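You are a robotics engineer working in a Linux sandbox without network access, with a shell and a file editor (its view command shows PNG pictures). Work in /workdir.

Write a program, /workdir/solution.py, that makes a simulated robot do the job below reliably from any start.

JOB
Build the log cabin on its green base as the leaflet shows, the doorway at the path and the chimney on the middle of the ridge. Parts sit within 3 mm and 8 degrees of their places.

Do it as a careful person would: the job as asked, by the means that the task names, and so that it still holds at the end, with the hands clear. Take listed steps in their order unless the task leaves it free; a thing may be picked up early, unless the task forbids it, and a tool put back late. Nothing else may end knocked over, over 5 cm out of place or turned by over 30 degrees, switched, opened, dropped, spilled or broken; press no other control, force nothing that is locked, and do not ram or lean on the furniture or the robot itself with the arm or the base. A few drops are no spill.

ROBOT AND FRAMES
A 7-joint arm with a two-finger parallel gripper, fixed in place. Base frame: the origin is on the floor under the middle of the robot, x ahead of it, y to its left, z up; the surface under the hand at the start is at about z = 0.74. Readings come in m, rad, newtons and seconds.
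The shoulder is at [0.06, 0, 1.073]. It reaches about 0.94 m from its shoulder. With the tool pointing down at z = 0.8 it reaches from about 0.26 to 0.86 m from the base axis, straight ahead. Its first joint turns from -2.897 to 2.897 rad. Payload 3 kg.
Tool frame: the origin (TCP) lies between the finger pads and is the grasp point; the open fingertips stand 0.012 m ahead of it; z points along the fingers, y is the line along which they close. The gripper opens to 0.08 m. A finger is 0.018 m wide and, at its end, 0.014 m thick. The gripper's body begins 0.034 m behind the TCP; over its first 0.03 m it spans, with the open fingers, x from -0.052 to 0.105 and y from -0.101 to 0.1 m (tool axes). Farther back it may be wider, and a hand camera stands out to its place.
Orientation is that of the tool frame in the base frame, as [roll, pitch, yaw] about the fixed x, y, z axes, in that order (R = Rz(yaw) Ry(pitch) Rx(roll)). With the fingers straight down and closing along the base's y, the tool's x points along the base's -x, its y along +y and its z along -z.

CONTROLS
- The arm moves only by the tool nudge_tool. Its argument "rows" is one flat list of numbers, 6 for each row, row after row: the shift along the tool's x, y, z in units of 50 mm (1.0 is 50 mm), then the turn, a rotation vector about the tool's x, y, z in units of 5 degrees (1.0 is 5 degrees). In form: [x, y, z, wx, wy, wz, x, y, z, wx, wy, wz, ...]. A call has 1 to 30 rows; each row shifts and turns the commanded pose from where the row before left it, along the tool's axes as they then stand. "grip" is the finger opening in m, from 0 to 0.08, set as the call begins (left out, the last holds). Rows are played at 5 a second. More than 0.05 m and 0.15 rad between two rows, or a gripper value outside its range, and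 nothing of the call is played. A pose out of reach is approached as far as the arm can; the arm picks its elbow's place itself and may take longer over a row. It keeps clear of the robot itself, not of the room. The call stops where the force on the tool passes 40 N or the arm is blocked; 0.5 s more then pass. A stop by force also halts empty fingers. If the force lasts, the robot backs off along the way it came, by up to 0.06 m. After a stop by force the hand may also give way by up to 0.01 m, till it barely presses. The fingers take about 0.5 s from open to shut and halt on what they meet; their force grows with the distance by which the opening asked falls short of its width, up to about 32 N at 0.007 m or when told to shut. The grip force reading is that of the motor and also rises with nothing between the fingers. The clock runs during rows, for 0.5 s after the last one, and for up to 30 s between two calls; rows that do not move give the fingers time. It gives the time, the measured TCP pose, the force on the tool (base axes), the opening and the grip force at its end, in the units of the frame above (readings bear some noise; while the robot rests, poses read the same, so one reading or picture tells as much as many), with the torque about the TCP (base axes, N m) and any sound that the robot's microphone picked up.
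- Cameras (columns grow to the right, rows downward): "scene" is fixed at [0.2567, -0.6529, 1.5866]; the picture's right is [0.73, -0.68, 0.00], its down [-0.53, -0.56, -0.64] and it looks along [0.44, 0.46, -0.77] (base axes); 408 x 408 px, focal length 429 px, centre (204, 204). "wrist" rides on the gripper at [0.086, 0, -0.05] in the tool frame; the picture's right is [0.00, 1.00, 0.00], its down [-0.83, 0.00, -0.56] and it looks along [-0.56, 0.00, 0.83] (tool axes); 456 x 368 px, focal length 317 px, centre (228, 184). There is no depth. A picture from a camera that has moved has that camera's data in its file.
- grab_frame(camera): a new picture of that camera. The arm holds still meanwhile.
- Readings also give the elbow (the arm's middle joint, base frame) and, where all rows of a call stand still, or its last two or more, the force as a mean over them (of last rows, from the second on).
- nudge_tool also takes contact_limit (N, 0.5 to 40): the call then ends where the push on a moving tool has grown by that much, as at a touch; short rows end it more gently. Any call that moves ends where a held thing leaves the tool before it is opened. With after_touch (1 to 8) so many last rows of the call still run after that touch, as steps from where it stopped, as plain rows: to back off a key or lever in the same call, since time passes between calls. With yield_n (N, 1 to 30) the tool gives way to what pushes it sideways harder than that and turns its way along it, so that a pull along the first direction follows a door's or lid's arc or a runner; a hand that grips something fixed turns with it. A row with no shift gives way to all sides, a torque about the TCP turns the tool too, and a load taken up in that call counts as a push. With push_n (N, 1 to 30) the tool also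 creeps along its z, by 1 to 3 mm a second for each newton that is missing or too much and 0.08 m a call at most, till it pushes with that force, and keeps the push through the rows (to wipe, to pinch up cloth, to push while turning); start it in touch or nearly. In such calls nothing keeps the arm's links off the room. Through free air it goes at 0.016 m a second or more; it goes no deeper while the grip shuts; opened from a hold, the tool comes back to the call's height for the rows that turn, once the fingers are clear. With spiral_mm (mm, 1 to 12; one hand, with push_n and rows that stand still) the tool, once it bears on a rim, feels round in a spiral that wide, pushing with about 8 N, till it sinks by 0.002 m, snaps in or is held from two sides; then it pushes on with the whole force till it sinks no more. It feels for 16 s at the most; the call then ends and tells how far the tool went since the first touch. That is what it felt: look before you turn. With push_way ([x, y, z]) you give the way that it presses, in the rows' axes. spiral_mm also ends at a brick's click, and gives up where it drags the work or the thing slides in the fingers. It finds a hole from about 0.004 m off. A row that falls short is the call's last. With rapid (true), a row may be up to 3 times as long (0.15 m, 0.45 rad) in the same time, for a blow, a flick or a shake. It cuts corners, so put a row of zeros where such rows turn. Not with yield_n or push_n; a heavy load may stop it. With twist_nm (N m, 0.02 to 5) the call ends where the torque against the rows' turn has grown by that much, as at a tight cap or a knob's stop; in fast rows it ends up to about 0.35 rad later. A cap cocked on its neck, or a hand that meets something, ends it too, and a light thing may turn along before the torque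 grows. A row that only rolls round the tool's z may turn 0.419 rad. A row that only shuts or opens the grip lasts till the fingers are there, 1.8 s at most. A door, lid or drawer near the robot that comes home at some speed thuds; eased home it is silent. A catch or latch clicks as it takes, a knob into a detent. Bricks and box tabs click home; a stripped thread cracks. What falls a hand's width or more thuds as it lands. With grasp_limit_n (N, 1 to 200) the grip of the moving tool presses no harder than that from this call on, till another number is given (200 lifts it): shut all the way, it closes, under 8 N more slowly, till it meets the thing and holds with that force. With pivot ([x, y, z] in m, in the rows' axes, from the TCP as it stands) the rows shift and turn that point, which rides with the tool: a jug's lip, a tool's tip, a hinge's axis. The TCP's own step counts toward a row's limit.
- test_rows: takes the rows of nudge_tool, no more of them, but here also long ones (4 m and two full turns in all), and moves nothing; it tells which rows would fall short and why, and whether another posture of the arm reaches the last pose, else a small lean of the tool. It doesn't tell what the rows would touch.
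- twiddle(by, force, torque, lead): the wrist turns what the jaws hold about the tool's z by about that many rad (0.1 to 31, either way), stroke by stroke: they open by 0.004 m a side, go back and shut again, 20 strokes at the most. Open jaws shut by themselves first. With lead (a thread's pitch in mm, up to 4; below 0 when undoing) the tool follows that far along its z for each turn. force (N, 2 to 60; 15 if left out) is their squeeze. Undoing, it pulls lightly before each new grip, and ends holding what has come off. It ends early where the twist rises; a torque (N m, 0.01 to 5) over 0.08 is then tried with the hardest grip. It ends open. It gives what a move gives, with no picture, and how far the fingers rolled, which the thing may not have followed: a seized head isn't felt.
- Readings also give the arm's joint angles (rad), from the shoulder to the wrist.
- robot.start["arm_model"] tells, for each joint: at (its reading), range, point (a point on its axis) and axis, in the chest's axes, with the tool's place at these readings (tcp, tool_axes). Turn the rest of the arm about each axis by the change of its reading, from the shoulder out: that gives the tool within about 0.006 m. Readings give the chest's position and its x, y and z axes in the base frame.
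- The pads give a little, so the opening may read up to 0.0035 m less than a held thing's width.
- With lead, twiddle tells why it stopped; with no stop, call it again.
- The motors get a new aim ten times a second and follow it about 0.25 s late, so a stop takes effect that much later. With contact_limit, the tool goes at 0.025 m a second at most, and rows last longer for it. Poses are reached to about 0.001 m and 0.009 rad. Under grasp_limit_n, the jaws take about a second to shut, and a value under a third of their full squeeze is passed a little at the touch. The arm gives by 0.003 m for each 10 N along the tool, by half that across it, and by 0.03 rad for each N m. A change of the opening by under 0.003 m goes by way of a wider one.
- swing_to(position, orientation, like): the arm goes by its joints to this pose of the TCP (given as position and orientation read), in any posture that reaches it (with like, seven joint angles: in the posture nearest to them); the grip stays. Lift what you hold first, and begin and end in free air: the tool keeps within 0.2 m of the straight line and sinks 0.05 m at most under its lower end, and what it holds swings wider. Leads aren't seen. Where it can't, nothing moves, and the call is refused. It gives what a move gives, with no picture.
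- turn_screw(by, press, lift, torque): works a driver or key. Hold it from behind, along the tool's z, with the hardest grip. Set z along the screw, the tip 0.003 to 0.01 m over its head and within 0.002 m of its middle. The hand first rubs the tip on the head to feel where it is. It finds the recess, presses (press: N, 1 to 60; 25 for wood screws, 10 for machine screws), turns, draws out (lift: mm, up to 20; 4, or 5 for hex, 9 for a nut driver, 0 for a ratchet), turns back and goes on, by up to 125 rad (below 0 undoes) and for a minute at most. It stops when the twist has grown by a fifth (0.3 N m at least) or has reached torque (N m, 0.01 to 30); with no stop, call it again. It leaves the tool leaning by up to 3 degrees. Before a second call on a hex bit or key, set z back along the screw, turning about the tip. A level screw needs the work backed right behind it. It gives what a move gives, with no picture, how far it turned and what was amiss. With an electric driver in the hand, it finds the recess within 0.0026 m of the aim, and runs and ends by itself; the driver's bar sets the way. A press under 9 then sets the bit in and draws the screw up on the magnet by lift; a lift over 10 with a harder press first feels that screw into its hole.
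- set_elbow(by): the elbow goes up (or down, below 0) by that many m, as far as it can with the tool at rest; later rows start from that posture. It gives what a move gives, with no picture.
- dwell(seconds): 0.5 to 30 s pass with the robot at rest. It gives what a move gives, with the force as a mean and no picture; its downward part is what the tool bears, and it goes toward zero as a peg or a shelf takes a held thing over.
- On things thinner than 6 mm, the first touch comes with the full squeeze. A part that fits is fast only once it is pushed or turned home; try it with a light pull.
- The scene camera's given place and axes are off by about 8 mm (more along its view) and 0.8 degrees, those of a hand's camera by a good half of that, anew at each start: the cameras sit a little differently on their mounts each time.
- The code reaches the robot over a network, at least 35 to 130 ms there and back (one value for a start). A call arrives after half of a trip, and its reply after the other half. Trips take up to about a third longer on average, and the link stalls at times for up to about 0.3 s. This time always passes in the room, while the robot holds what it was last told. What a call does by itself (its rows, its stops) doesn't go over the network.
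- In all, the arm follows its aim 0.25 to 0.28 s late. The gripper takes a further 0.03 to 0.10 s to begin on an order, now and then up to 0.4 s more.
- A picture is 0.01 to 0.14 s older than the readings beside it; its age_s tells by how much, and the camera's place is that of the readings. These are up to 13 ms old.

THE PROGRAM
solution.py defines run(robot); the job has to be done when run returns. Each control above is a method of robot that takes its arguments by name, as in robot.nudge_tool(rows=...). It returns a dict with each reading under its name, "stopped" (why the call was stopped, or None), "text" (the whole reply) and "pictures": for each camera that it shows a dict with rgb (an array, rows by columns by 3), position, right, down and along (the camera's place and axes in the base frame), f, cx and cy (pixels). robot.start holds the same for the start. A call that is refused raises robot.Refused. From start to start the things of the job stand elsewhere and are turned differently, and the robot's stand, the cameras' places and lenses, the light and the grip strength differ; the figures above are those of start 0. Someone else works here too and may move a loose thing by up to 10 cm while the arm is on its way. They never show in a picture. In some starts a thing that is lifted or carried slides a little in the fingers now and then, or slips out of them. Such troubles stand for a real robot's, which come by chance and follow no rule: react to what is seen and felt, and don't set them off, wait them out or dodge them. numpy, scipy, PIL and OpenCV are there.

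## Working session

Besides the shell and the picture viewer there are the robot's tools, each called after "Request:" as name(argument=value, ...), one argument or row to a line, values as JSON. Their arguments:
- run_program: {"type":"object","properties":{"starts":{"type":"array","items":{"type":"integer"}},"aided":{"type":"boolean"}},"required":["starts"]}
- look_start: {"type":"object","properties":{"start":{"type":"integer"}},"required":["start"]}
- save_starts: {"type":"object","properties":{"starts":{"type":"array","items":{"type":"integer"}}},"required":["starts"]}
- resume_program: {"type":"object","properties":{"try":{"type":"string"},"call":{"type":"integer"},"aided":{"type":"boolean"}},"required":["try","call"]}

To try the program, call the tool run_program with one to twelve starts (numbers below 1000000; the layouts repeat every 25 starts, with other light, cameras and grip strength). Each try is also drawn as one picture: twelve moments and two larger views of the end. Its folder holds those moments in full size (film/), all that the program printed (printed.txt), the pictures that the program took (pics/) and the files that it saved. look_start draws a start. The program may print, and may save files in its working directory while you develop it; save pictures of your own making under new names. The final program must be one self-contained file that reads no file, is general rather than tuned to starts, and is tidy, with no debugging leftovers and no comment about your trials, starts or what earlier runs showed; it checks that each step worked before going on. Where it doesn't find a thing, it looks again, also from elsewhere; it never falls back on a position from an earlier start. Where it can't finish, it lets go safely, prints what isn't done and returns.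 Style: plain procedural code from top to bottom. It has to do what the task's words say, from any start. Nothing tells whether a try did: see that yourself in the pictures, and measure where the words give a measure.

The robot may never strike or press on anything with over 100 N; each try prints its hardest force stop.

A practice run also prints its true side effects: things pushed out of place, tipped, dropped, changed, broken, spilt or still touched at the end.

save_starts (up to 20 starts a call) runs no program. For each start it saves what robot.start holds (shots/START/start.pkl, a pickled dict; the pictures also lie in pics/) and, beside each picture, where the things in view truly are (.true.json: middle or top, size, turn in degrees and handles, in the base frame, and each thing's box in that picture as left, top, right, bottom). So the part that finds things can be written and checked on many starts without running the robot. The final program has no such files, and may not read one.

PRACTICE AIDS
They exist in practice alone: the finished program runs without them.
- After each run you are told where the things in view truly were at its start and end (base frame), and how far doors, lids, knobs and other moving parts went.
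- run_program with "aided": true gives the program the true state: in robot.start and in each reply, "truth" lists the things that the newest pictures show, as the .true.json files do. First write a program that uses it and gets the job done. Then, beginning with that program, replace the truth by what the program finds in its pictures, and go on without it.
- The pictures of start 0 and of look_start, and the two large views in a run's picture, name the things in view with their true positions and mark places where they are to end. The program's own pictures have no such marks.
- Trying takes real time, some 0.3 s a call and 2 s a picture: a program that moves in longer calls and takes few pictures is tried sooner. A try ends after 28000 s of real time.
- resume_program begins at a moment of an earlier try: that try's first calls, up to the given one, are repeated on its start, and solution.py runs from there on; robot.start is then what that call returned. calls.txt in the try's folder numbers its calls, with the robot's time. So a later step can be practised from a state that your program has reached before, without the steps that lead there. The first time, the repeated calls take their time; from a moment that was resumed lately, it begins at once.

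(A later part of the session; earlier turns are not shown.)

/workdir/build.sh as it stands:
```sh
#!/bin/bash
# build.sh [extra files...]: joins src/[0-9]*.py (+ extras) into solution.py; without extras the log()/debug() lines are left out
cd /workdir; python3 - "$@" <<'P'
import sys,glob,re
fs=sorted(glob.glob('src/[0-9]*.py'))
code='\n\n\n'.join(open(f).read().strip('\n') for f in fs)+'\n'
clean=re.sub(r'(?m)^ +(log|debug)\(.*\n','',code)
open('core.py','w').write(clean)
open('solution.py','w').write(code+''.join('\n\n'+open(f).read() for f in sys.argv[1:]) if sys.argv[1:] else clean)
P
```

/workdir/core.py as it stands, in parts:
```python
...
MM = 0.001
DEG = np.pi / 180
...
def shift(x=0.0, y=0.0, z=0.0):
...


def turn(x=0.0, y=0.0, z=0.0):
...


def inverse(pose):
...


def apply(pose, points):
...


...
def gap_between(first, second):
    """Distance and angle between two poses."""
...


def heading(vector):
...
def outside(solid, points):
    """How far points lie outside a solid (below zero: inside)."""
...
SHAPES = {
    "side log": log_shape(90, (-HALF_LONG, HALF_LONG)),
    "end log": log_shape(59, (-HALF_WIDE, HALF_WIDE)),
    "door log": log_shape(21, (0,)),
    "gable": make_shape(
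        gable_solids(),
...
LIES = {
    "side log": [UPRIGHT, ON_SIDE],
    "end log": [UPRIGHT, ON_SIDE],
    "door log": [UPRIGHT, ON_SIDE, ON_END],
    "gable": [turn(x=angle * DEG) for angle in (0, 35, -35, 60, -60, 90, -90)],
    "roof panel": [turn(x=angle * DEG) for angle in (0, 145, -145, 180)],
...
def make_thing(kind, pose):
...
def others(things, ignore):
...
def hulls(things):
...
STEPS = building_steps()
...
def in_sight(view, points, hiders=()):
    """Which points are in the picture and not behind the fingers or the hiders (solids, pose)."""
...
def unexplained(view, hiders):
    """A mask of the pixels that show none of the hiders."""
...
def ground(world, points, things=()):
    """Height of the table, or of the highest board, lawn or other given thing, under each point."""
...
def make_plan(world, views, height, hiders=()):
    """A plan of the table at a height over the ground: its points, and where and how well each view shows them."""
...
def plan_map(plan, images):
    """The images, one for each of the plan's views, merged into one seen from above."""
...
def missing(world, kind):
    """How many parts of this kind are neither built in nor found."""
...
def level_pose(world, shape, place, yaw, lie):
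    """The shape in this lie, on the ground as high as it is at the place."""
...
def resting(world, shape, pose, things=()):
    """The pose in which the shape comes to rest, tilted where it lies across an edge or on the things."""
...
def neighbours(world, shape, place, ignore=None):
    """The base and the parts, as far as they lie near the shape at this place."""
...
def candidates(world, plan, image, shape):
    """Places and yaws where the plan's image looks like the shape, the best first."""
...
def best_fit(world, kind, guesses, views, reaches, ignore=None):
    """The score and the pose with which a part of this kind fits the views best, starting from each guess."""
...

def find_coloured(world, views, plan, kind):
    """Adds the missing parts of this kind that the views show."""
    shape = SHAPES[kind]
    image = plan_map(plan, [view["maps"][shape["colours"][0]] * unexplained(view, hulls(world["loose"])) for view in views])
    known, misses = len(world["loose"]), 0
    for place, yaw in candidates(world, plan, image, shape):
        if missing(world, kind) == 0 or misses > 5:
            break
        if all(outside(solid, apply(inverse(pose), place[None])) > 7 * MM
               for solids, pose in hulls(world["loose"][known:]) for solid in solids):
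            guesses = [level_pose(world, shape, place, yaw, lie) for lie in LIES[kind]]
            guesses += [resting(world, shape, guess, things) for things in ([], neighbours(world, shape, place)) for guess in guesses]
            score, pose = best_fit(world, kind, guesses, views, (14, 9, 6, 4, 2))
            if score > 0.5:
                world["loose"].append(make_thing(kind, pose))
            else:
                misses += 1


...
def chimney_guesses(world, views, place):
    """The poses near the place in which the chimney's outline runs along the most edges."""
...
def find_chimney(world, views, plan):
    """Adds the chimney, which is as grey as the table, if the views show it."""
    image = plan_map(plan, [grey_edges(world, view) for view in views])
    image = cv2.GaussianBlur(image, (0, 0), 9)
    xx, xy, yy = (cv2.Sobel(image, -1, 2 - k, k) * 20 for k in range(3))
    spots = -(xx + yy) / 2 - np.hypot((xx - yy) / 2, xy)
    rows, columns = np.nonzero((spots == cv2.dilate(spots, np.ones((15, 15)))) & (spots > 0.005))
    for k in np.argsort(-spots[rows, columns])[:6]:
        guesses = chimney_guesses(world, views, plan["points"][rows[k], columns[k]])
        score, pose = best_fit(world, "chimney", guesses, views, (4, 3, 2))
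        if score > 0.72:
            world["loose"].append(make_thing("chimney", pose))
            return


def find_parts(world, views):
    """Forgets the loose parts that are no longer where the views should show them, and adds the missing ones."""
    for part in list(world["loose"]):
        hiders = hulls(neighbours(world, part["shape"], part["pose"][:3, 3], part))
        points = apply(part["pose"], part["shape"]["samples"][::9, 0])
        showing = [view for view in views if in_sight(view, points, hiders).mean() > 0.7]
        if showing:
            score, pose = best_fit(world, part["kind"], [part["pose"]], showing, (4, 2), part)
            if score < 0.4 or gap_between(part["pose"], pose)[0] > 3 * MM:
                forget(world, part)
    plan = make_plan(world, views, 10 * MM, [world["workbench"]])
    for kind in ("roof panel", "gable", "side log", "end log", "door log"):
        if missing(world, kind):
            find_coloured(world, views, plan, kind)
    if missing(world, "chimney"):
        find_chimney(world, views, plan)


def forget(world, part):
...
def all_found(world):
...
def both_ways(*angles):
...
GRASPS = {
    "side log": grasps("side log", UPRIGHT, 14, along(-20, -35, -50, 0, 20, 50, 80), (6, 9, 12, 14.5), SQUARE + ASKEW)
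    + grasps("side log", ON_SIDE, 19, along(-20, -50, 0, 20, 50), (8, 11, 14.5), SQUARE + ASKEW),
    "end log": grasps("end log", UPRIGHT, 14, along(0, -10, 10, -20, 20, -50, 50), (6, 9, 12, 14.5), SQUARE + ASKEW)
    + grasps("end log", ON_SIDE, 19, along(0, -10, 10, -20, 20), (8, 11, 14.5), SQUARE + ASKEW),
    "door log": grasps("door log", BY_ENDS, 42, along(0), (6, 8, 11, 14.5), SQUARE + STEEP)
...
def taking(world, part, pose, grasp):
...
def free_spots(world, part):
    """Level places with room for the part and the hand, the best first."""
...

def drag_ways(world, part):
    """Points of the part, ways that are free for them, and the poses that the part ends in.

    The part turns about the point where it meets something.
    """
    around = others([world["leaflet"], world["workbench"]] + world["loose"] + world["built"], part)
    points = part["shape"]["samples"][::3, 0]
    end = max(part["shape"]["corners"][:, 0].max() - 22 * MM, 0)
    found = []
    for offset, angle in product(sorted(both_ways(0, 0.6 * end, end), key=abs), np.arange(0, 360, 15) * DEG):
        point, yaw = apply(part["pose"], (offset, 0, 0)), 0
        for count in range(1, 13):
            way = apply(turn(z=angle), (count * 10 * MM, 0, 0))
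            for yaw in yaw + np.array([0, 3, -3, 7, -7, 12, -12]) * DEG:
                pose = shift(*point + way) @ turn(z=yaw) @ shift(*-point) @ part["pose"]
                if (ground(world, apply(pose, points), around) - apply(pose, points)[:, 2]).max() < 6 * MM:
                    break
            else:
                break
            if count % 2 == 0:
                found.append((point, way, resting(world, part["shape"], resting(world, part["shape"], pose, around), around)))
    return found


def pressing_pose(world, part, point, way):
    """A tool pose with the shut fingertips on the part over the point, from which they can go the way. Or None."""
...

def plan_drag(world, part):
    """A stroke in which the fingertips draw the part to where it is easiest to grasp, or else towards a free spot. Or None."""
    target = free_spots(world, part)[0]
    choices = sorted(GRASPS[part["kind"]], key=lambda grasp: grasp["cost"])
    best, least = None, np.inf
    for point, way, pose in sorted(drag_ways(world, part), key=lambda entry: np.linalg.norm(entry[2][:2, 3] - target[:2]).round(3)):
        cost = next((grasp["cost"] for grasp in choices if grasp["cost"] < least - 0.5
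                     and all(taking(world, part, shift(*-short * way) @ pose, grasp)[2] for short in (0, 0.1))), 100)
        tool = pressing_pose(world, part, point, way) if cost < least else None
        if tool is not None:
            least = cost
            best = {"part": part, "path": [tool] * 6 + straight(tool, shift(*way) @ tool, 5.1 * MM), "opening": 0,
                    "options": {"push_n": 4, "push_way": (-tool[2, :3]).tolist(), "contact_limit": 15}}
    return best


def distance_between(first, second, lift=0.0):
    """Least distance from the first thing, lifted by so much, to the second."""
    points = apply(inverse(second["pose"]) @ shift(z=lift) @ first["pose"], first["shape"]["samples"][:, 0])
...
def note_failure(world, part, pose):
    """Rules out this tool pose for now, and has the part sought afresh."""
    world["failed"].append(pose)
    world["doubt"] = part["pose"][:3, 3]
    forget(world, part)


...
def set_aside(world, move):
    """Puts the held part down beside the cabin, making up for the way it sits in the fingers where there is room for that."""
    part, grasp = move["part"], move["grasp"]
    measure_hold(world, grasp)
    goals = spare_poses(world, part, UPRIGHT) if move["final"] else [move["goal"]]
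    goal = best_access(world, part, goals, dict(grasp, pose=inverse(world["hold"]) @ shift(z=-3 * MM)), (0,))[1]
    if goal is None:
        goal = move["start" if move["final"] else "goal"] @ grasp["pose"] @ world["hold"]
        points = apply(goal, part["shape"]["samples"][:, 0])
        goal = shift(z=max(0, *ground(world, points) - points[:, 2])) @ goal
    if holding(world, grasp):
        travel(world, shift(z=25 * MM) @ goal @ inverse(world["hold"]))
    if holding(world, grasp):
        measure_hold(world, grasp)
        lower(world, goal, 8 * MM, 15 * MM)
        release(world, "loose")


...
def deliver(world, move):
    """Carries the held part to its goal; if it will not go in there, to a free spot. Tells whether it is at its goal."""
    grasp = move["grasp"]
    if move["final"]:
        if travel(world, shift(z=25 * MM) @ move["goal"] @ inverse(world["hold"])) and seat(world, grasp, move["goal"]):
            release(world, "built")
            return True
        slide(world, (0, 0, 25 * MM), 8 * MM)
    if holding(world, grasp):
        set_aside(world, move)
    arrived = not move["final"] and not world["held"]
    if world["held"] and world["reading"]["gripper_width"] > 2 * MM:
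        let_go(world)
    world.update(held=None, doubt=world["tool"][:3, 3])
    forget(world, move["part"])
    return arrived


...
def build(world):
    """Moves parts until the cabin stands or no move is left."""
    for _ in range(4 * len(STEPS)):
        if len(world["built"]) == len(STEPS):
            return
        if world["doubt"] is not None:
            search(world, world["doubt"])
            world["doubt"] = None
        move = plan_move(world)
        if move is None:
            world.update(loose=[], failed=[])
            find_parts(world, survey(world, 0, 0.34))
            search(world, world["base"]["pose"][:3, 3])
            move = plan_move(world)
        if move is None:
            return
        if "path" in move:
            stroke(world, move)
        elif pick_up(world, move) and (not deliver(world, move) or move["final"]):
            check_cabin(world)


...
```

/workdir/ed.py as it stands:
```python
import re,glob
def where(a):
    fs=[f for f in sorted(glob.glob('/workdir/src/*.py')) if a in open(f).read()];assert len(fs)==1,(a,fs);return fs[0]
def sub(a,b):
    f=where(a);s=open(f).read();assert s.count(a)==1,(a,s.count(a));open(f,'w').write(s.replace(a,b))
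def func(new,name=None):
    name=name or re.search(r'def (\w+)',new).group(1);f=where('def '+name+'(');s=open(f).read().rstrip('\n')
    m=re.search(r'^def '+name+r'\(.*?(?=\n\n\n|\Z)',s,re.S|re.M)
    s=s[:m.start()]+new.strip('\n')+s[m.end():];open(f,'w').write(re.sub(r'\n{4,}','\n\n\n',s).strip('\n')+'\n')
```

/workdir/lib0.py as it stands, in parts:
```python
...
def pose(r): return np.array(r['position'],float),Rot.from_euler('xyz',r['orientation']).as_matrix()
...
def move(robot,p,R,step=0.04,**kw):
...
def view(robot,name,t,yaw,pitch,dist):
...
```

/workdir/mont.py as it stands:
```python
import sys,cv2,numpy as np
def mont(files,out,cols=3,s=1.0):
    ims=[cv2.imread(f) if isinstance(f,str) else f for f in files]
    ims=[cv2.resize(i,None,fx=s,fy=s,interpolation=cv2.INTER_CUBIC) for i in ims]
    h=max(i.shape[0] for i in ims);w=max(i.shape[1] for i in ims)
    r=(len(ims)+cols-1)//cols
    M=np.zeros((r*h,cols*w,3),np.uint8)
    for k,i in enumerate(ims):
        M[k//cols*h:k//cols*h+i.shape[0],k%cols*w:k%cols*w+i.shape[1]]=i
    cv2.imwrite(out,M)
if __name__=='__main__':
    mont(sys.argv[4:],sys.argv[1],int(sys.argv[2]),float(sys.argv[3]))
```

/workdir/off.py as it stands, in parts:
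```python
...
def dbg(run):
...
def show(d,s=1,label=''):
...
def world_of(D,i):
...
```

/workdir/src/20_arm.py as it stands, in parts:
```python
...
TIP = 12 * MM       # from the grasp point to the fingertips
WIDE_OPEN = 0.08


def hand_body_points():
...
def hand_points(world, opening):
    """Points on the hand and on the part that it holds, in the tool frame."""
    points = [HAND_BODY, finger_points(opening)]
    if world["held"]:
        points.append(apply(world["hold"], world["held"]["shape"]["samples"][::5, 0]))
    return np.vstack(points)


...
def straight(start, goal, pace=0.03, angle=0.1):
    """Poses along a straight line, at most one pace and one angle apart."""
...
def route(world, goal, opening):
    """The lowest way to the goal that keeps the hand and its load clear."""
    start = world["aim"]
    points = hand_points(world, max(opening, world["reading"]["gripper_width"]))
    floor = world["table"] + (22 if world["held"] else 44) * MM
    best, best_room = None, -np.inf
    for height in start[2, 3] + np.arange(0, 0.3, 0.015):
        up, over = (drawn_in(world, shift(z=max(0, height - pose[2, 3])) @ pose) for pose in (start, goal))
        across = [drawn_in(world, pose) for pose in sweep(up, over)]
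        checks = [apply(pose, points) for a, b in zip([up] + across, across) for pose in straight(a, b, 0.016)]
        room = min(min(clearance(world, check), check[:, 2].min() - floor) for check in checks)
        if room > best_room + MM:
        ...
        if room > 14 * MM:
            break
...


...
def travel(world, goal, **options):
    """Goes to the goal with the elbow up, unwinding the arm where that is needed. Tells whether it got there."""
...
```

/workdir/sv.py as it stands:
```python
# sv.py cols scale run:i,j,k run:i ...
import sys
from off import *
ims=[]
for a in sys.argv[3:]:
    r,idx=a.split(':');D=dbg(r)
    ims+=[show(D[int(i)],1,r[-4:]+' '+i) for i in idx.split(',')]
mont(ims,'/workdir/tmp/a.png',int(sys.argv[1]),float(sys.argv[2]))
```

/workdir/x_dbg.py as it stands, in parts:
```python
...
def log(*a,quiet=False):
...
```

```bash
cd /workdir && grep -E "^12 |stroke " runs/033_start66/log.txt | cut -c1-170 | head -24; grep -E "^13 |stroke " runs/033_start61/log.txt | cut -c1-170; cat off.py | head -40
```

```text
12 side log t 542.1 from [685.2 162.6 765.6] [-0.1 1. 0.] grasp [-20. -8. 0.] [0. 1. -0.] 39 [0. -1. 0.] False
12 side log t 607.2 from [431.7 255.5 747.9] [0.01 1. -0.] grasp [61.1 -9.3 0.] [-0.77 0.64 -0.] 39 [1. 0. -0.] False
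12 side log t 764.1 from [836.7 403.9 748.] [0.01 1. -0.] stroke [-120. 0. 0.] [0.62 0.34 -0.71]
   stroke [44.9 -1.3 -14.8] [0.0, 0.8, 0.9] stopped in row 22: the force on the tool changed by as much 
12 side log t 877.0 from [394.2 237.6 747.8] [-0. 1. 0.] grasp [57.1 -8.4 0.] [-0.64 0.77 -0.] 39 [1. 0. -0.] False
12 side log t 1033.3 from [821.4 407.3 748.1] [0. 1. 0.] stroke [0. -120. 0.] [0.52 0.23 -0.82]
   stroke [0.7 -1.7 -2.5] [-1.1, -0.3, 2.9] 
12 side log t 1152.7 from [839.4 323.7 747.6] [-0. 1. -0.] stroke [-5.2 -19.3 0.] [0.54 0.21 -0.82]
   stroke [-0.8 1.9 0.] [-0.5, 2.0, 4.4] 
12 side log t 1272.4 from [836.2 311.7 748.2] [-0. 1. -0.02] stroke [0. -20. 0.] [0.32 0.12 -0.94]
   stroke [0.62 0.39 0.] [-0.5, 0.4, 4.5] 
12 side log t 1402.8 from [836.7 301.7 748.2] [-0. 1. -0.02] stroke [0. -20. 0.] [0.32 0.12 -0.94]
   stroke [-1.8 -1.1 -0.1] [-0.2, -0.4, 6.0] 
12 side log t 1523.9 from [837. 286.9 747.7] [-0. 1. -0.] stroke [10. 17.3 0.] [0.53 0.21 -0.82]
   stroke [-0.71 0.75 -0.09] [1.0, 1.5, 4.7] 
12 side log t 1641.2 from [846.3 304.5 747.6] [-0. 1. -0.] stroke [5.2 -19.3 0.] [0.57 -0.08 -0.82]
   stroke [-0.82 -0.43 0.09] [0.2, 1.2, 5.7] 
12 side log t 1772.1 from [850.8 287.5 747.7] [0. 1. 0.] stroke [14.1 -14.1 0.] [0.53 0.22 -0.82]
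   stroke [-1.4 0.8 -0.2] [0.0, 1.8, 4.6] 
12 side log t 1891.6 from [853.8 284.3 748.2] [0. 1. -0.01] stroke [0. 20. 0.] [0.57 -0.09 -0.82]
   stroke [1.8 -2. -0.1] [2.0, -1.5, 4.8] 
12 side log t 2008.3 from [854.7 300.6 747.9] [0. 1. -0.01] stroke [5.2 -19.3 -0.] [0.34 0.46 -0.82]
   stroke [-0.39 0.39 -0.39] [-0.7, 1.8, 3.7] 
12 side log t 2133.1 from [858.7 283.5 747.8] [-0. 1. -0.] stroke [0. 20. 0.] [0.53 0.22 -0.82]
13 side log t 509.7 from [820.6 322.4 747.5] [0. 1. 0.] stroke [25.9 -96.6 0.] [0.34 -0.05 -0.94]
   stroke [0.3 -1.1 0.3] [0.1, 1.3, 3.9] 
13 side log t 564.5 from [842.1 246.9 746.6] [0. 1. 0.] stroke [-10. 17.3 -0.] [0.33 0.1 -0.94]
   stroke [-0.4 0.53 0.51] [0.0, 0.9, 4.8] 
13 side log t 606.1 from [834.7 260.5 747.2] [0. 1. 0.01] grasp [-15.1 -13.5 -1.2] [-0.34 0.93 0.14] 25 [0. -1. 0.] False
13 side log t 676.9 from [639. 287.6 755.5] [0. 1. 0.01] grasp [59.3 -11.1 0.] [-0.64 0.77 -0.] 39 [1. 0. -0.] False
import pickle,json,time,glob
from core import *
from mont import mont
np.set_printoptions(precision=2,suppress=True,linewidth=170)
U=np.repeat([MM,DEG],3)
class Rb: pass
def bright(rgb,g=0.65): return (255*(rgb[:,:,::-1]/255.)**g).astype(np.uint8)
def fat(v,cast):
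    v=dict(v);v['smooth']=cv2.GaussianBlur(v['rgb'].astype(np.float32),(0,0),0.6);v['maps']=colour_maps(v['rgb'],cast)
    v['light']=l=np.log(v['smooth'].mean(2)+15);v['slopes']=np.dstack([cv2.Sobel(l,-1,1,0),cv2.Sobel(l,-1,0,1)])/8;return v
def load(s,run='011'):
    d=pickle.load(open(f'runs/{run}_start{s}/data.pkl','rb'))
    r=Rb();r.start=d['start'];w=new_world(r);w['mount']=d['mount'];w['base']['pose']=d['base'];w['table']=d['base'][2,3]-.024
    return w,[fat(v,w['cast']) for v in d['cal']],[fat(v,w['cast']) for v in d['sur']]
def draw(v,things,s=2,hiders=()):
    im=cv2.resize(bright(v['rgb']),None,fx=s,fy=s,interpolation=cv2.INTER_CUBIC)
    for t in things:
        idx,px,n,rim=outline(t.get('shape') or SHAPES[t['kind']],t['pose'],v,hiders)
        for u,r in zip(px,rim): cv2.circle(im,tuple(np.round(((u+.5)*s-.5)*8).astype(int)),5,(255,255,0) if r else (255,0,255),-1,cv2.LINE_AA,3)
    return im
def truth(s):
    T={}
    for c in('scene','wrist'):
        for x in json.load(open(f'shots/{s%25}/pics/000_{c}.true.json'))['things']: T[tuple(x['centre'])]=x
    return list(T.values())
STARTS=[2,4,5,7,8,15,16,19,21,24]
def dbg(run):
    D=[]
    with open(f'/workdir/runs/{run}/dbg.pkl' if run!='fake' else '/workdir/tmp/fake/dbg.pkl','rb') as f:
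        while True:
            try: D.append(pickle.load(f))
            except EOFError: return D
def full(t): return dict({'moves':0,**t},shape=t.get('shape') or SHAPES[t['kind']])
def show(d,s=1,label=''):
    im=draw(d['view'],[d['part']] if d['part'] and d['tag']!='end' else [],s);cv2.putText(im,f"{label} {d['tag']}",(3,14),0,.5,(255,255,255),1);return im
def world_of(D,i):
    d=D[i];return dict(cast=d['cast'],mount=d['mount'],base=make_thing('base',d['base']),leaflet=make_thing('leaflet',d['leaflet']),built=[full(t) for t in d['built']],loose=[full(t) for t in d['loose']],boards=D[0]['boards'],shoulder=d['shoulder'],lens=d['lens'],table=d['table'],tool=None,aim=None,workbench=make_thing('workbench',d.get('workbench')),held=None,hold=d.get('hold'),failed=[],doubt=None)
```

```bash
cd /workdir && python3 sv.py 3 1 033_start66:78,79,91,92,96,97
```

```text
(no output)
```

View /workdir/tmp/a.png

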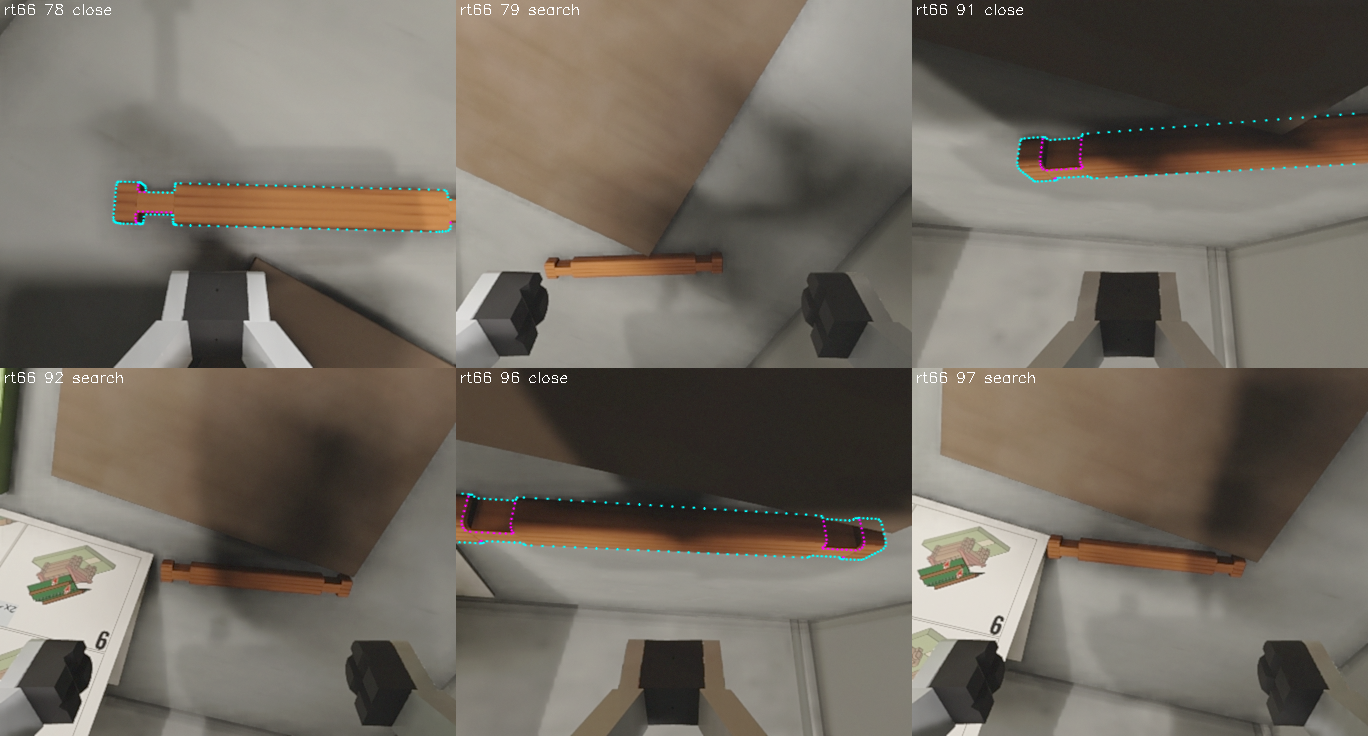

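```bash
cd /workdir && cat > tmp/t10.py <<'E'
import sys;sys.path.insert(0,'/workdir')
from off import *
D=dbg(sys.argv[1]);w=world_of(D,int(sys.argv[2]));d=D[int(sys.argv[2])]
part=min(w['loose'],key=lambda t:gap_between(t['pose'],d['part']['pose'])[0])
for b in w['boards']: print(np.unique(apply(b['pose'],b['shape']['corners'])[:,:2].round(3),axis=0).ravel())
print(part['pose'][:3,3],heading(part['pose'][:3,0])/DEG,'target',free_spots(w,part)[0],'wall',apply(w['leaflet']['pose'],np.array([(0,.53,0),(-.3,.53,0)]))[:,:2].ravel())
choices=sorted(GRASPS[part['kind']],key=lambda g:g['cost'])
for point,way,pose,*rest in drag_ways(w,part):
    if np.linalg.norm(way)<.079: continue
    tool=pressing_pose(w,part,point,way)
    cost=next((g['cost'] for g in choices if taking(w,part,pose,g)[2]),100)
    if cost<100: print(round(apply(inverse(part['pose']),point)[0]/MM),(way/MM)[:2].round(),pose[:2,3],round(heading(pose[:3,0])/DEG),round(cost,1),None if tool is None else tool[:3,2],rest)
E
python3 tmp/t10.py 033_start66 78 | head -70
```

```text
[ 0.54 -0.11  0.54 -0.45  0.8  -0.1   0.81 -0.45]
[0.54 0.41 0.54 0.14 0.8  0.41 0.8  0.14]
[0.84 0.4  0.75] 117.50192365348167 target [0.43 0.37 0.74] wall [0.85 0.55 0.55 0.54]
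```

```bash
cd /workdir && sed -i 's/    if cost<100: print/    if cost<100 or np.linalg.norm(pose[:2,3])<.915: print/' tmp/t10.py; python3 tmp/t10.py 033_start66 78 | head -40; grep -n "side log\|def log_\|def make_log" src/10_kit.py | head; grep -n "def notched\|def log" -A16 src/10_kit.py | head -40
```

```text
[ 0.54 -0.11  0.54 -0.45  0.8  -0.1   0.81 -0.45]
[0.54 0.41 0.54 0.14 0.8  0.41 0.8  0.14]
[0.84 0.4  0.75] 117.50192365348167 target [0.43 0.37 0.74] wall [0.85 0.55 0.55 0.54]
0 [-57.  57.] [0.78 0.46] 128 100 None []
0 [-71.  71.] [0.77 0.47] 128 100 None []
0 [-85.  85.] [0.75 0.49] 134 100 None []
0 [-21. -77.] [0.82 0.33] 92 100 [ 0.64  0.31 -0.71] []
0 [ -0. -80.] [0.84 0.32] 106 100 [ 0.64  0.31 -0.71] []
0 [  -0. -100.] [0.84 0.3 ] 94 100 [ 0.64  0.31 -0.71] []
0 [  -0. -120.] [0.84 0.28] 94 100 [ 0.64  0.31 -0.71] []
-41 [-40. -69.] [0.81 0.34] 92 100 [ 0.65  0.28 -0.71] []
-41 [-21. -77.] [0.83 0.33] 99 100 [ 0.65  0.28 -0.71] []
-41 [-26. -97.] [0.83 0.31] 96 100 [ 0.65  0.28 -0.71] []
-41 [ -31. -116.] [0.82 0.29] 95 100 [ 0.65  0.28 -0.71] []
-41 [ -0. -80.] [0.84 0.33] 109 100 [ 0.65  0.28 -0.71] []
41 [-57.  57.] [0.78 0.46] 124 100 None []
41 [-71.  71.] [0.77 0.48] 124 100 None []
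41 [-85.  85.] [0.76 0.49] 130 100 None []
41 [-69.  40.] [0.78 0.45] 134 100 None []
41 [-87.  50.] [0.76 0.46] 138 100 None []
41 [-104.   60.] [0.75 0.47] 140 100 None []
41 [-77.  21.] [0.78 0.44] 149 100 None []
41 [-97.  26.] [0.76 0.45] 153 100 None []
41 [-116.   31.] [0.74 0.45] 156 100 None []
41 [-80.   0.] [0.78 0.43] 170 100 [ 0.62  0.34 -0.71] []
41 [-100.    0.] [0.76 0.43] 170 100 [ 0.62  0.34 -0.71] []
41 [-120.    0.] [0.74 0.43] 173 100 [ 0.62  0.34 -0.71] []
41 [ -0. -80.] [0.82 0.32] 96 100 [ 0.62  0.34 -0.71] []
41 [  -0. -100.] [0.82 0.3 ] 96 100 [ 0.62  0.34 -0.71] []
41 [  -0. -120.] [0.82 0.28] 96 100 [ 0.62  0.34 -0.71] []
-68 [-40. -69.] [0.82 0.34] 96 100 [ 0.66  0.26 -0.71] []
-68 [-50. -87.] [0.82 0.32] 90 100 [ 0.66  0.26 -0.71] []
-68 [-21. -77.] [0.83 0.33] 103 100 [ 0.66  0.26 -0.71] []
-68 [-26. -97.] [0.83 0.31] 100 100 [ 0.66  0.26 -0.71] []
-68 [ -31. -116.] [0.83 0.3 ] 97 100 [ 0.66  0.26 -0.71] []
-68 [ -0. -80.] [0.84 0.33] 111 100 None []
68 [-57.  57.] [0.79 0.46] 124 100 None []
68 [-71.  71.] [0.77 0.48] 124 100 None []
68 [-85.  85.] [0.76 0.49] 127 100 None []
68 [-69.  40.] [0.78 0.45] 131 100 None []
139:def log_solids(half, notches, y=0, sill=False):
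181:def log_shape(half, notches):
190:    "side log": log_shape(90, (-HALF_LONG, HALF_LONG)),
224:    "side log": [UPRIGHT, ON_SIDE],
258:        steps += [("side log", shift(0, y * MM, (z + COURSE) * MM)) for y in (-HALF_WIDE, HALF_WIDE)]
139:def log_solids(half, notches, y=0, sill=False):
140-    section = rounded(7.2, -9.55, 9.55, 2.8)
141-    if sill:
142-        section = np.vstack([section[:8], [(-7.2, 0), (7.2, 0)]])
143-    cuts = [0.5 - half] + [x + side for x in notches for side in (-8.5, 8.5)] + [half - 0.5]
144-    thick = [prism(section + (y, 0), 0, a, b, "wood") for a, b in zip(cuts[::2], cuts[1::2])]
145-    return thick + [box(a, b, y - 7.2, y + 7.2, 0 if sill else -4.5, 4.5, "wood")
146-                    for a, b in zip(cuts[1::2], cuts[2::2])]
147-
148-
149-def gable_solids():
150-    def top(x):
151-        return x, APEX - abs(x) * np.tan(SLOPE)
152-
153-    wing = [[(31.8, 4.7), (48.4, 4.7), top(48.4), top(31.8)],
154-            [(48.4, 0), (EAVE, 0), top(EAVE), top(48.4)],
155-            [(EAVE, 0), (65.8, 0), (65.8, 9.5), (60.4, 12.6), top(EAVE)]]
--
181:def log_shape(half, notches):
182-    return make_shape(log_solids(half, notches), [box(-half, half, -7, 7, -9.5, 9.5)], (0, 1, 2))
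183-
184-
185-# Each part has its origin in the middle, x along its length (the chimney: along its groove)
186-# and z up. The base has it on the lawn under the cabin's middle, with the path towards -x,
187-# the leaflet in the middle of its foot, with x pointing away from the reader, and the
188-# workbench that stands to the right of the table has it on the table's edge.
189-SHAPES = {
190-    "side log": log_shape(90, (-HALF_LONG, HALF_LONG)),
191-    "end log": log_shape(59, (-HALF_WIDE, HALF_WIDE)),
192-    "door log": log_shape(21, (0,)),
193-    "gable": make_shape(
194-        gable_solids(),
195-        [prism([(-66, -21.3), (66, -21.3), (66, -10), (0, 21.3), (-66, -10)], 1, -7, 7)], (2,)),
196-    "roof panel": make_shape(
197-        [box(-101.7, 101.7, -32.3, 32.3, -5.5, -1.5, "green"),
```

```bash
cd /workdir && sed -n '/^13 side/,/^9 side log t 967/p' runs/033_start52/log.txt | grep -v " miss \|width\|DROPPED" | cut -c1-150 | head -64; python3 sv.py 4 1 033_start52:62,65,66,67,68,80,81,89
```

```text
13 side log t 554.8 from [732.4 305.6 758.5] [0. -0.01 1.] grasp [-20. 0. 6.] [0. 0. -1.] 34 [-0. -0. 1.] True
   60 close [0.4 -0.2 -0.2 0.3 0.2 -0.2] 0.82
   61 close [0. -0.1 0.4 -0. -0.1 -0.] 0.88
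   62 hold [-1.1 -0.1 -12.5 0. 5.8 0.1] 0.53
   aside 0.013
   63 hold [-0.2 0.2 1.2 0. -0.5 -0.] 0.69
   64 hold [0.1 -0.3 -1.6 -0. 0.4 0.1] 0.91
   seat [-0.1 -0.66 0.47 -0.09 -0.16 0.] [-0.9, 1.1, 0.4] 0.013 es on the row's line, as far along as the tool got
   65 FOLLOW [642.1 5.5 763.9]
~   66 check [-3.1 0.4 3.2 -0.4 -2.9 0.3] 0.67
~   66 check [-2.8 2.4 5.7 -0.3 -2.5 0.7] 0.69
   66 check [-0.6 -2.5 0.5 1.3 -0.1 0.5] 0.69
~   67 check [-3. 0.4 3. -0.3 -3.1 0.2] 0.62
~   67 check [-1.6 1.3 3.5 -0.2 -3.7 1.4] 0.63
   67 check [-0.5 -2.7 0.8 2. 0.1 0.6] 0.69
~   68 check [-3. 0.4 3. -0.5 -3.3 0.2] 0.65
~   68 check [-1.6 1.4 3.7 -0.1 -3.4 1.2] 0.66
   68 check [-0.6 -2.6 0.8 2.6 0. 0.5] 0.69
   WRONG [10, 11, 12]
   69 search
   70 search
   71 search
   72 search
   seen side log [601.2 272.4 758.8] 0.81
10 side log t 650.9 from [640.8 -37.1 822.8] [-0. 0.05 1.] grasp [-20. 0. 6.] [0. 0. -1.] 34 [0. 0. 1.] False
   73 close [0.2 0.1 -0.6 1.1 -0.3 -0.] 0.68
   74 close [-0.2 -0.2 0.6 -0.1 0. -0.] 0.61
   75 close [0.3 0. 0.1 0.3 -0.2 0.] 0.66
   aside 0.0135
   76 hold [0. 0.3 1. -0. -0.1 -0.1] 0.62
   77 hold [-0.2 -0.2 -0.6 0. 0.5 0.] 0.85
   seat [0.61 -0.64 -0.2 0.09 -0.14 -0.11] [-0.3, 0.5, 0.1] 0.0135 es on the row's line, as far along as the tool got
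   78 search
   79 search
   seen side log [382.7 332.3 749.6] 0.85
10 end log t 695.2 from [570.7 3.7 815.4] [0.06 -0.01 1.] grasp [0. 0. 6.] [0. 0. -1.] 34 [0. 0. 1.] False
   80 close [1.8 0.2 -1.6 -0.2 0.1 -0.] 0.53
   blocked [-1.2 0.4 -51. 0.1 0. -0.2] [0.1, 0.2, 0.7] 
   81 search
   82 search
   83 search
   gone end log [711.7 2.7 816.1] 0.63
   84 search
   seen roof panel [332.4 -167.8 752.1] 0.81
   seen roof panel [710. -462.5 756.7] 0.87
   seen gable [619. -288.2 770.8] 0.88
   seen gable [789.2 -183.3 759.5] 0.9
   seen side log [602.1 272.9 758.4] 0.78
   seen side log [382.6 331.9 750.] 0.84
   chim 0.147 [462.2 -428.6 755.] 0.88
   85 search
   86 search
   seen end log [729. 10.5 771.2] 0.57
   87 search
   88 search
~   unwound [-0.6 -0.4 0.5 2.3 0.2 1.2 -0.2]
10 side log t 932.6 from [642.8 44.9 803.] [0. -0. 1.] grasp [2.1 0. 5.6] [-0.34 0. -0.94] 34 [0. 0. 1.] False
   89 close [-0.3 -0. -0.8 0. -0.5 0.2] 0.59
   blocked [-2.4 1.1 -49.6 -0.2 0.3 -0.1] [0.2, 0.0, 0.0] 
   90 search
   91 search
   seen side log [656.2 57.4 772.6] 0.51
   92 search
   93 search
```

View /workdir/tmp/a.png

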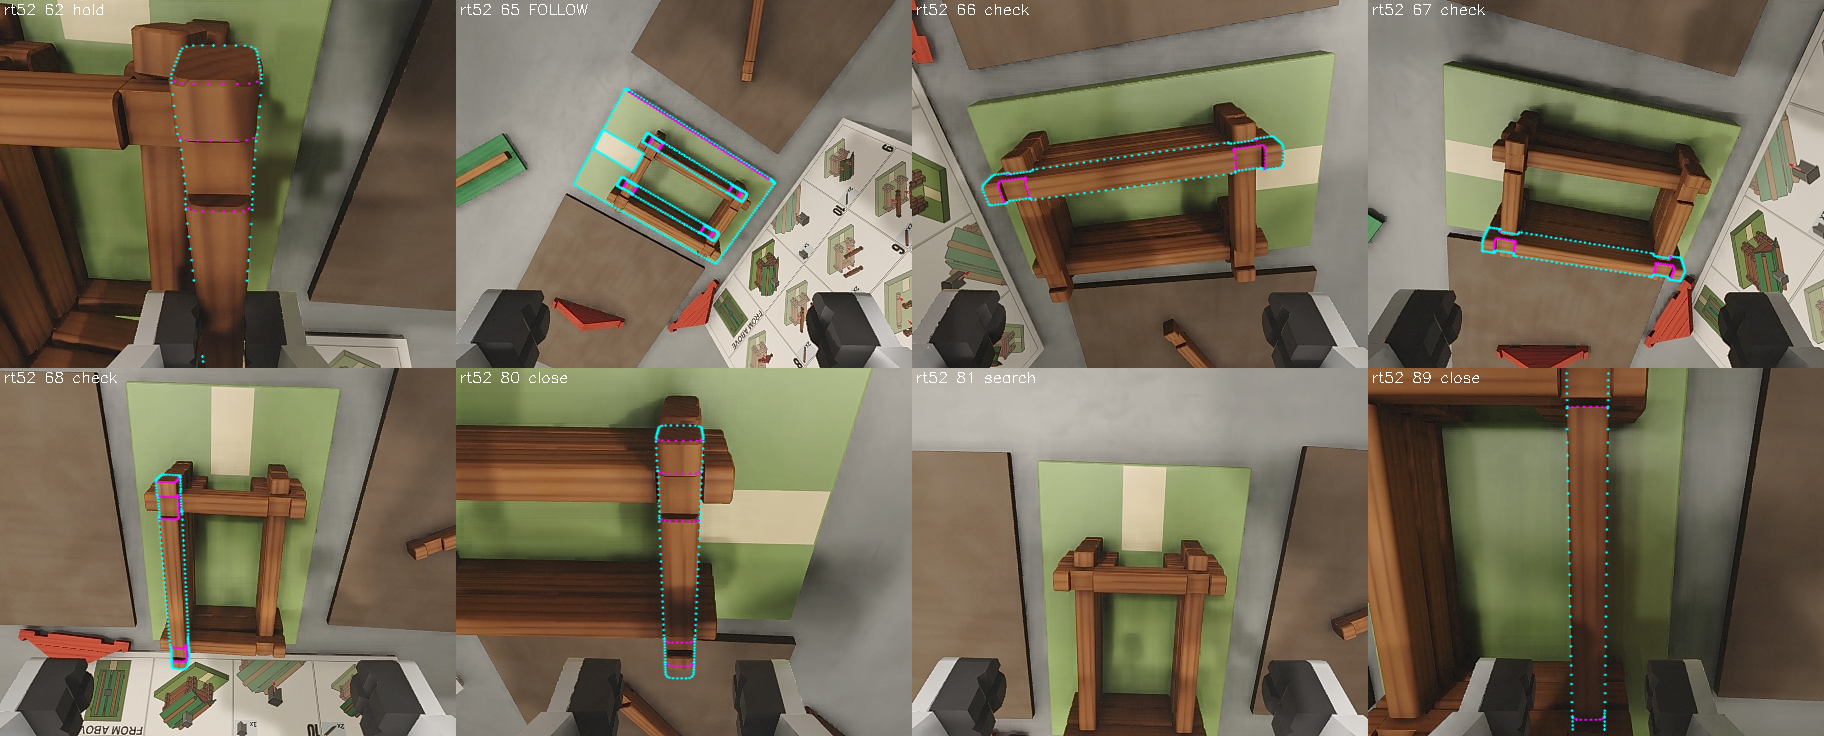

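```bash
cd /workdir && grep -n "def make_thing" -A4 src/*.py; grep -n "def new_world" -A22 src/*.py | cut -d- -f3-; grep -n "def fit_closely" -A22 src/30_see.py | cut -d- -f2-; grep -n "def agreement" -A24 src/30_see.py | cut -d- -f2-; grep -n '"site"\|"base": ' -A3 src/10_kit.py
```

```text
src/10_kit.py:233:def make_thing(kind, pose):
src/10_kit.py-234-    return {"kind": kind, "shape": SHAPES[kind], "pose": pose}
src/10_kit.py-235-
src/10_kit.py-236-
src/10_kit.py-237-def others(things, ignore):
src/40_base.py:43:def new_world(robot):
    start = robot.start
    tool = tool_pose(start)
    picture = start["pictures"]["wrist"]
    cast = colour_cast([picture["rgb"]])
    return {"robot": robot, "reading": start, "tool": tool, "aim": tool, "table": 0.74,
            "shoulder": np.add(start["chest position"], start["arm_model"]["point"][1]),
            "cast": cast, "lens": inverse(tool) @ make_view(picture, cast)["camera"], "mount": np.eye(4),
            "base": make_thing("base", shift(0.7, 0, 0.74 + LAWN * MM)),
            "leaflet": make_thing("leaflet", shift(0.85, 0, 0.74)),
            "workbench": make_thing("workbench", shift(0.85, -0.54, 0.74)),
            "boards": [], "loose": [], "built": [], "held": None, "hold": None, "failed": [], "doubt": None}


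def fit_leaflet(world, views, ahead, sideways):
    """Finds the leaflet's pose as the one whose rim has bright paper inside it."""
    shape, pose = SHAPES["leaflet"], world["leaflet"]["pose"]
    for span in (1, 0.15):
        steps = span * grid(np.arange(-ahead, ahead + 1, 3) * MM, np.arange(-sideways, sideways + 1, 4) * MM,
                            np.arange(-12, 13) * DEG)
        cos, sin = np.cos(steps[:, 2:]), np.sin(steps[:, 2:])
        scores = np.zeros(len(steps))
        for view in views:
229:def fit_closely(shape, guess, views, reaches, stiffness, hiders=()):
    """A fit that also sorts out the closely spaced edges across the part. Gives its score and pose."""
    pose = fit(shape, guess, views, reaches, stiffness, hiders)
    shifted = scan(shape, pose, views, np.outer(np.linspace(-6, 6, 41) * MM, pose[:3, 0]), hiders)[1]
    poses = [pose, fit(shape, shifted, views, (4, 3, 2), stiffness, hiders)]
    scores = [agreement(shape, pose, views, hiders) for pose in poses]
    return max(scores), poses[np.argmax(scores - np.array([0, 0.02]))]


def fit_mount(world, views, reaches):
    """Fits the base's pose and the camera's seat on the hand to the views, both at once."""
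    base = world["base"]
    for reach in reaches:
        found = [(find_edges(SHAPES["base"], base["pose"], view, reach), view) for view in views]
        for _ in range(4):
            level = shift(*base["pose"][:3, 3]) @ turn(z=heading(base["pose"][:3, 0]))
            matrix = np.zeros((12, 12))
            matrix[:6, :6], matrix[6:, 6:] = leeway(50, 50, 50, 0.01, 0.01, 20), leeway(2, 2, 2, 0.3, 0.3, 0.3)
            vector = matrix @ np.r_[step_between(level, base["pose"]), step_between(np.eye(4), world["mount"])]
            for edges, view in found:
                if edges:
                    errors, *slopes = edge_errors(edges, base["pose"], view)
                    slopes = np.hstack(slopes)
261:def agreement(shape, pose, views, hiders=()):
    """How well (0 to 1) the shape fits: its rim has to bound its colour, its outline to lie on edges along each axis."""
    bounding, sharp = np.full((2, 2, 6), [[0], [1e-6]])
    for view in views:
        edges = find_edges(shape, pose, view, 2, hiders)
        if edges:
            sides = edges["normals"] @ (inverse(pose) @ view["camera"])[:3, :2].T
            shares = np.maximum(np.c_[sides, -sides], 0) ** 4
            close = np.exp(-(edges["offsets"] / 1.3) ** 2)
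            bounding += [ramp(edges["trust"], 0.1, 0.6) * close * edges["rim"], edges["rim"]] @ shares
            sharp += [ramp(edges["contrast"], 0.03, 0.1) * np.sqrt(close), np.ones(len(close))] @ shares
    counts = np.sqrt(bounding[1])
    by_colour = (bounding[0] / bounding[1]) @ counts / max(counts.sum(), 8)
    marks, weights = sharp[:, :3] + sharp[:, 3:]
    by_edges = np.min((marks + 0.7) / (weights + 1))
    return min(by_colour, np.sqrt(by_colour * by_edges))
208:    "base": make_shape(
209-        [box(-149, 119.2, -84.2, 84.2, -LAWN, 0, "lawn"), box(-148.5, -79, -17, 17, -1, 0.2, "path")]
210-        + log_solids(90, (-HALF_LONG, HALF_LONG), -HALF_WIDE, sill=True)
211-        + log_solids(90, (-HALF_LONG, HALF_LONG), HALF_WIDE, sill=True),
--
217:    "site": make_shape([], [box(-92, 92, -62, 62, 0, 150)], ()),
218-    "workbench": make_shape([], [box(-900, 400, -600, -2, -20, 136), box(-900, 400, -600, -50, 0, 700)], ()),
219-}
220-
```

```bash
cd /workdir && python3 - <<'E'
from ed import *
sub('''    return {"kind": kind, "shape": SHAPES[kind], "pose": pose}''','''    return {"kind": kind, "shape": SHAPES[kind], "pose": pose, "doubted": False}''')
func('''def note_part(world, kind, guesses, views, reaches):
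    """Adds a loose part of this kind if a guess leads to a good fit where there is room for it. Tells whether it did."""
    score, pose = best_fit(world, kind, guesses, views, reaches)
    core = apply(pose, SHAPES[kind]["samples"][:, 0] * (0.9, 0.5, 0.5))
    buried = sum(np.mean(outside(solid, apply(inverse(thing["pose"]), core)) < -1.5 * MM)
                 for thing in neighbours(world, SHAPES[kind], pose[:3, 3]) for solid in thing["shape"]["solids"])
    seen = score > (0.72 if kind == "chimney" else 0.5) and buried < 0.06
    log("   seen" if seen else "   miss", kind, pose[:3, 3] / MM, round(score, 2), *(["buried", round(buried, 2)] if buried else []), quiet=score < 0.4 or seen and score > 0.65 and not world["built"])
    if seen:
        world["loose"].append(make_thing(kind, pose))
    return seen


def find_coloured(world, views, plan, kind):
    """Adds the missing parts of this kind that the views show."""
    shape = SHAPES[kind]
    image = plan_map(plan, [view["maps"][shape["colours"][0]] * unexplained(view, hulls(world["loose"])) for view in views])
    known, misses = len(world["loose"]), 0
    for place, yaw in candidates(world, plan, image, shape):
        if missing(world, kind) == 0 or misses > 5:
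            break
        if all(outside(solid, apply(inverse(pose), place[None])) > 7 * MM
               for solids, pose in hulls(world["loose"][known:]) for solid in solids):
            guesses = [level_pose(world, shape, place, yaw, lie) for lie in LIES[kind]]
            guesses += [resting(world, shape, guess, things)
                        for things in ([], neighbours(world, shape, place)) for guess in guesses]
            misses += not note_part(world, kind, guesses, views, (14, 9, 6, 4, 2))
''','find_coloured')
sub('''        guesses = chimney_guesses(world, views, plan["points"][rows[k], columns[k]])
        score, pose = best_fit(world, "chimney", guesses, views, (4, 3, 2))
        log("   chim", round(spots[rows[k], columns[k]], 3), pose[:3, 3] / MM, round(score, 2))
        if score > 0.72:
            world["loose"].append(make_thing("chimney", pose))
            return''','''        guesses = chimney_guesses(world, views, plan["points"][rows[k], columns[k]])
        if note_part(world, "chimney", guesses, views, (4, 3, 2)):
            return''')
func('''def gone(world, part, views):
    """Whether the views show that the loose part is no longer where it was."""
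    hiders = hulls(neighbours(world, part["shape"], part["pose"][:3, 3], part))
    points = apply(part["pose"], part["shape"]["samples"][::9, 0])
    showing = [view for view in views if in_sight(view, points, hiders).mean() > 0.7]
    if not showing:
        return False
    score, pose = best_fit(world, part["kind"], [part["pose"]], showing, (4, 2), part)
    log("   gone", part["kind"], part["pose"][:3, 3] / MM, round(score, 2), quiet=score > 0.4 and gap_between(part["pose"], pose)[0] < 3 * MM)
    return score < 0.4 or gap_between(part["pose"], pose)[0] > 3 * MM


def find_parts(world, views):
    """Brings the loose parts up to date. Missing ones are sought on the table, where they were last, and on the cabin."""
    lost = [part for part in world["loose"] if part["doubted"] or gone(world, part, views)]
    for part in lost:
        forget(world, part)
    lost += [make_thing(kind, world["base"]["pose"] @ place) for kind, place in STEPS[len(world["built"]):][:1]]
    for height in [10 * MM] + [place[2, 3] + 17 * MM for _, place in STEPS[:len(world["built"])][-1:]]:
        plan = make_plan(world, views, height, [world["workbench"]])
        for kind in ("roof panel", "gable", "side log", "end log", "door log"):
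            if missing(world, kind):
                find_coloured(world, views, plan, kind)
        if missing(world, "chimney"):
            find_chimney(world, views, plan)
        for part in lost:
            if missing(world, part["kind"]):
                note_part(world, part["kind"], [part["pose"], shift(z=4.5 * MM) @ part["pose"]], views, (8, 5, 3, 2))
        if all_found(world):
            return
''','find_parts')
sub('''    world["doubt"] = part["pose"][:3, 3]
    forget(world, part)
''','''    world["doubt"] = part["pose"][:3, 3]
    part["doubted"] = True
''')
sub('''    forget(world, move["part"])
    return arrived''','''    move["part"]["doubted"] = True
    return arrived''')
sub('''            world.update(loose=[], failed=[])
''','''            world.update(loose=[dict(part, doubted=True) for part in world["loose"]], failed=[])
''')
# carrying clearance
sub('''        points.append(apply(world["hold"], world["held"]["shape"]["samples"][::5, 0]))
''','''        load = apply(world["hold"], world["held"]["shape"]["samples"][::5, 0])
        points += [load, load - SAG * world["aim"][2, :3]]
''')
sub('''WIDE_OPEN = 0.08
''','''WIDE_OPEN = 0.08
SAG = 25 * MM       # room for a carried part to slide down and tip in the fingers
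''')
sub('''    floor = world["table"] + (22 if world["held"] else 44) * MM''','''    floor = world["table"] + (0 if world["held"] else 44) * MM''')
sub('''travel(world, shift(z=25 * MM) @ move["goal"] @ inverse(world["hold"])) and seat''','''travel(world, shift(z=2 * SAG) @ move["goal"] @ inverse(world["hold"])) and seat''')
sub('''travel(world, shift(z=25 * MM) @ goal @ inverse(world["hold"]))''','''travel(world, shift(z=1.5 * SAG) @ goal @ inverse(world["hold"]))''')
# drags
func('''def drag_ways(world, part):
    """Ways that are free for points of the part: strain, point, way and the pose that the part ends in.

    The part turns about the point where it meets something; the sharper that turn, the greater the strain.
    """
    around = others([world["leaflet"], world["workbench"]] + world["loose"] + world["built"], part)
    shape, found = part["shape"], []
    end = max(shape["corners"][:, 0].max() - 20 * MM, 0)
    for offset, angle in product(sorted(both_ways(0, 0.6 * end, end), key=abs), np.arange(0, 360, 15) * DEG):
        point, yaw, strain = apply(part["pose"], (offset, 0, 0)), 0, 0
        for count in range(1, 15):
            way = apply(turn(z=angle), (count * 10 * MM, 0, 0))
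            for veer in (0, 3, -3, 7, -7, 12, -12):
                pose = shift(*point + way) @ turn(z=(yaw + veer) * DEG) @ shift(*-point) @ part["pose"]
                points = apply(pose, shape["samples"][::3, 0])
                if (ground(world, points, around) - points[:, 2]).max() < 6 * MM:
                    break
            else:
                break
            yaw, strain = yaw + veer, strain + (veer / 12) ** 4
            if count % 2 == 0:
                found.append((strain, point, way, resting(world, shape, resting(world, shape, pose, around), around)))
    return found
''')
func('''def plan_drag(world, part):
    """A stroke in which the fingertips draw the part towards a free spot, to where it is easy to grasp. Or None."""
    target = free_spots(world, part)[0]
    choices = sorted(GRASPS[part["kind"]], key=lambda grasp: grasp["cost"])
    ways = [(round(strain / 2 + np.linalg.norm(pose[:3, 3] - target) / 0.05, 1), point, way, pose)
            for strain, point, way, pose in drag_ways(world, part)]
    best, least = None, np.inf
    for cost, point, way, pose in sorted(ways, key=lambda entry: entry[0]):
        ends = [pose, shift(*-way * 10 * MM / np.linalg.norm(way)) @ pose]
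        cost += next((grasp["cost"] for grasp in choices if cost + grasp["cost"] < least - 0.5
                      and all(taking(world, part, end, grasp)[2] for end in ends)), 100)
        tool = pressing_pose(world, part, point, way) if cost < least else None
        if tool is not None:
            least = cost
            best = {"part": part, "path": [tool] * 6 + straight(tool, shift(*way) @ tool, 5.1 * MM), "opening": 0,
                    "options": {"push_n": 4, "push_way": (-tool[2, :3]).tolist(), "contact_limit": 15}}
    return best
''')
E
./build.sh x_dbg.py
cat > tmp/t10.py <<'E'
import sys;sys.path.insert(0,'/workdir')
from off import *
for a in sys.argv[1:]:
    r,i=a.split(':');i=int(i)
    D=dbg(r);w=world_of(D,i);d=D[i]
    part=min(w['loose'],key=lambda t:gap_between(t['pose'],d['part']['pose'])[0]);t=time.time()
    m=plan_drag(w,part)
    print(a,part['kind'],part['pose'][:3,3],round(heading(part['pose'][:3,0])/DEG),m and (apply(inverse(part['pose']),m['path'][0][:3,3])/MM,(m['path'][-1]-m['path'][0])[:3,3]/MM,m['path'][0][:3,2]),round(time.time()-t))
E
grep -B2 "  stroke" runs/030_start27/log.txt | grep close | head -2;  python3 tmp/t10.py 033_start66:78 033_start66:91 033_start66:101 033_start61:53 033_start61:56; grep "   stroke" runs/033_start66/log.txt | head -1
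```

```text
   67 close [-0.1 -0.5 -0.7 0.1 0.2 0.5] 0.55
   70 close [0.5 0.6 -0.1 -6.6 0.7 1.] 0.54
033_start66:78 side log [0.84 0.4  0.75] 118 (array([42.16, 21.97, -2.13]), array([-140.,    0.,    0.]), array([ 0.62,  0.34, -0.71])) 94
033_start66:91 side log [0.82 0.41 0.75] 122 (array([70.24, 22.  ,  0.47]), array([-135.23,  -36.23,    0.  ]), array([ 0.28,  0.5 , -0.82])) 11
033_start66:101 side log [0.84 0.31 0.75] 103 (array([ 0.56, 21.49,  3.83]), array([  0., -20.,   0.]), array([ 0.32,  0.12, -0.94])) 23
033_start61:53 side log [0.82 0.32 0.75] 92 (array([-0.78, 21.37,  4.32]), array([ 25.88, -96.59,   0.  ]), array([ 0.34, -0.05, -0.94])) 32
033_start61:56 side log [0.84 0.25 0.75] 90 (array([-40.89,  21.37,   4.32]), array([10.  , 17.32, -0.  ]), array([ 0.33,  0.08, -0.94])) 20
   stroke [44.9 -1.3 -14.8] [0.0, 0.8, 0.9] stopped in row 22: the force on the tool changed by as much 
```

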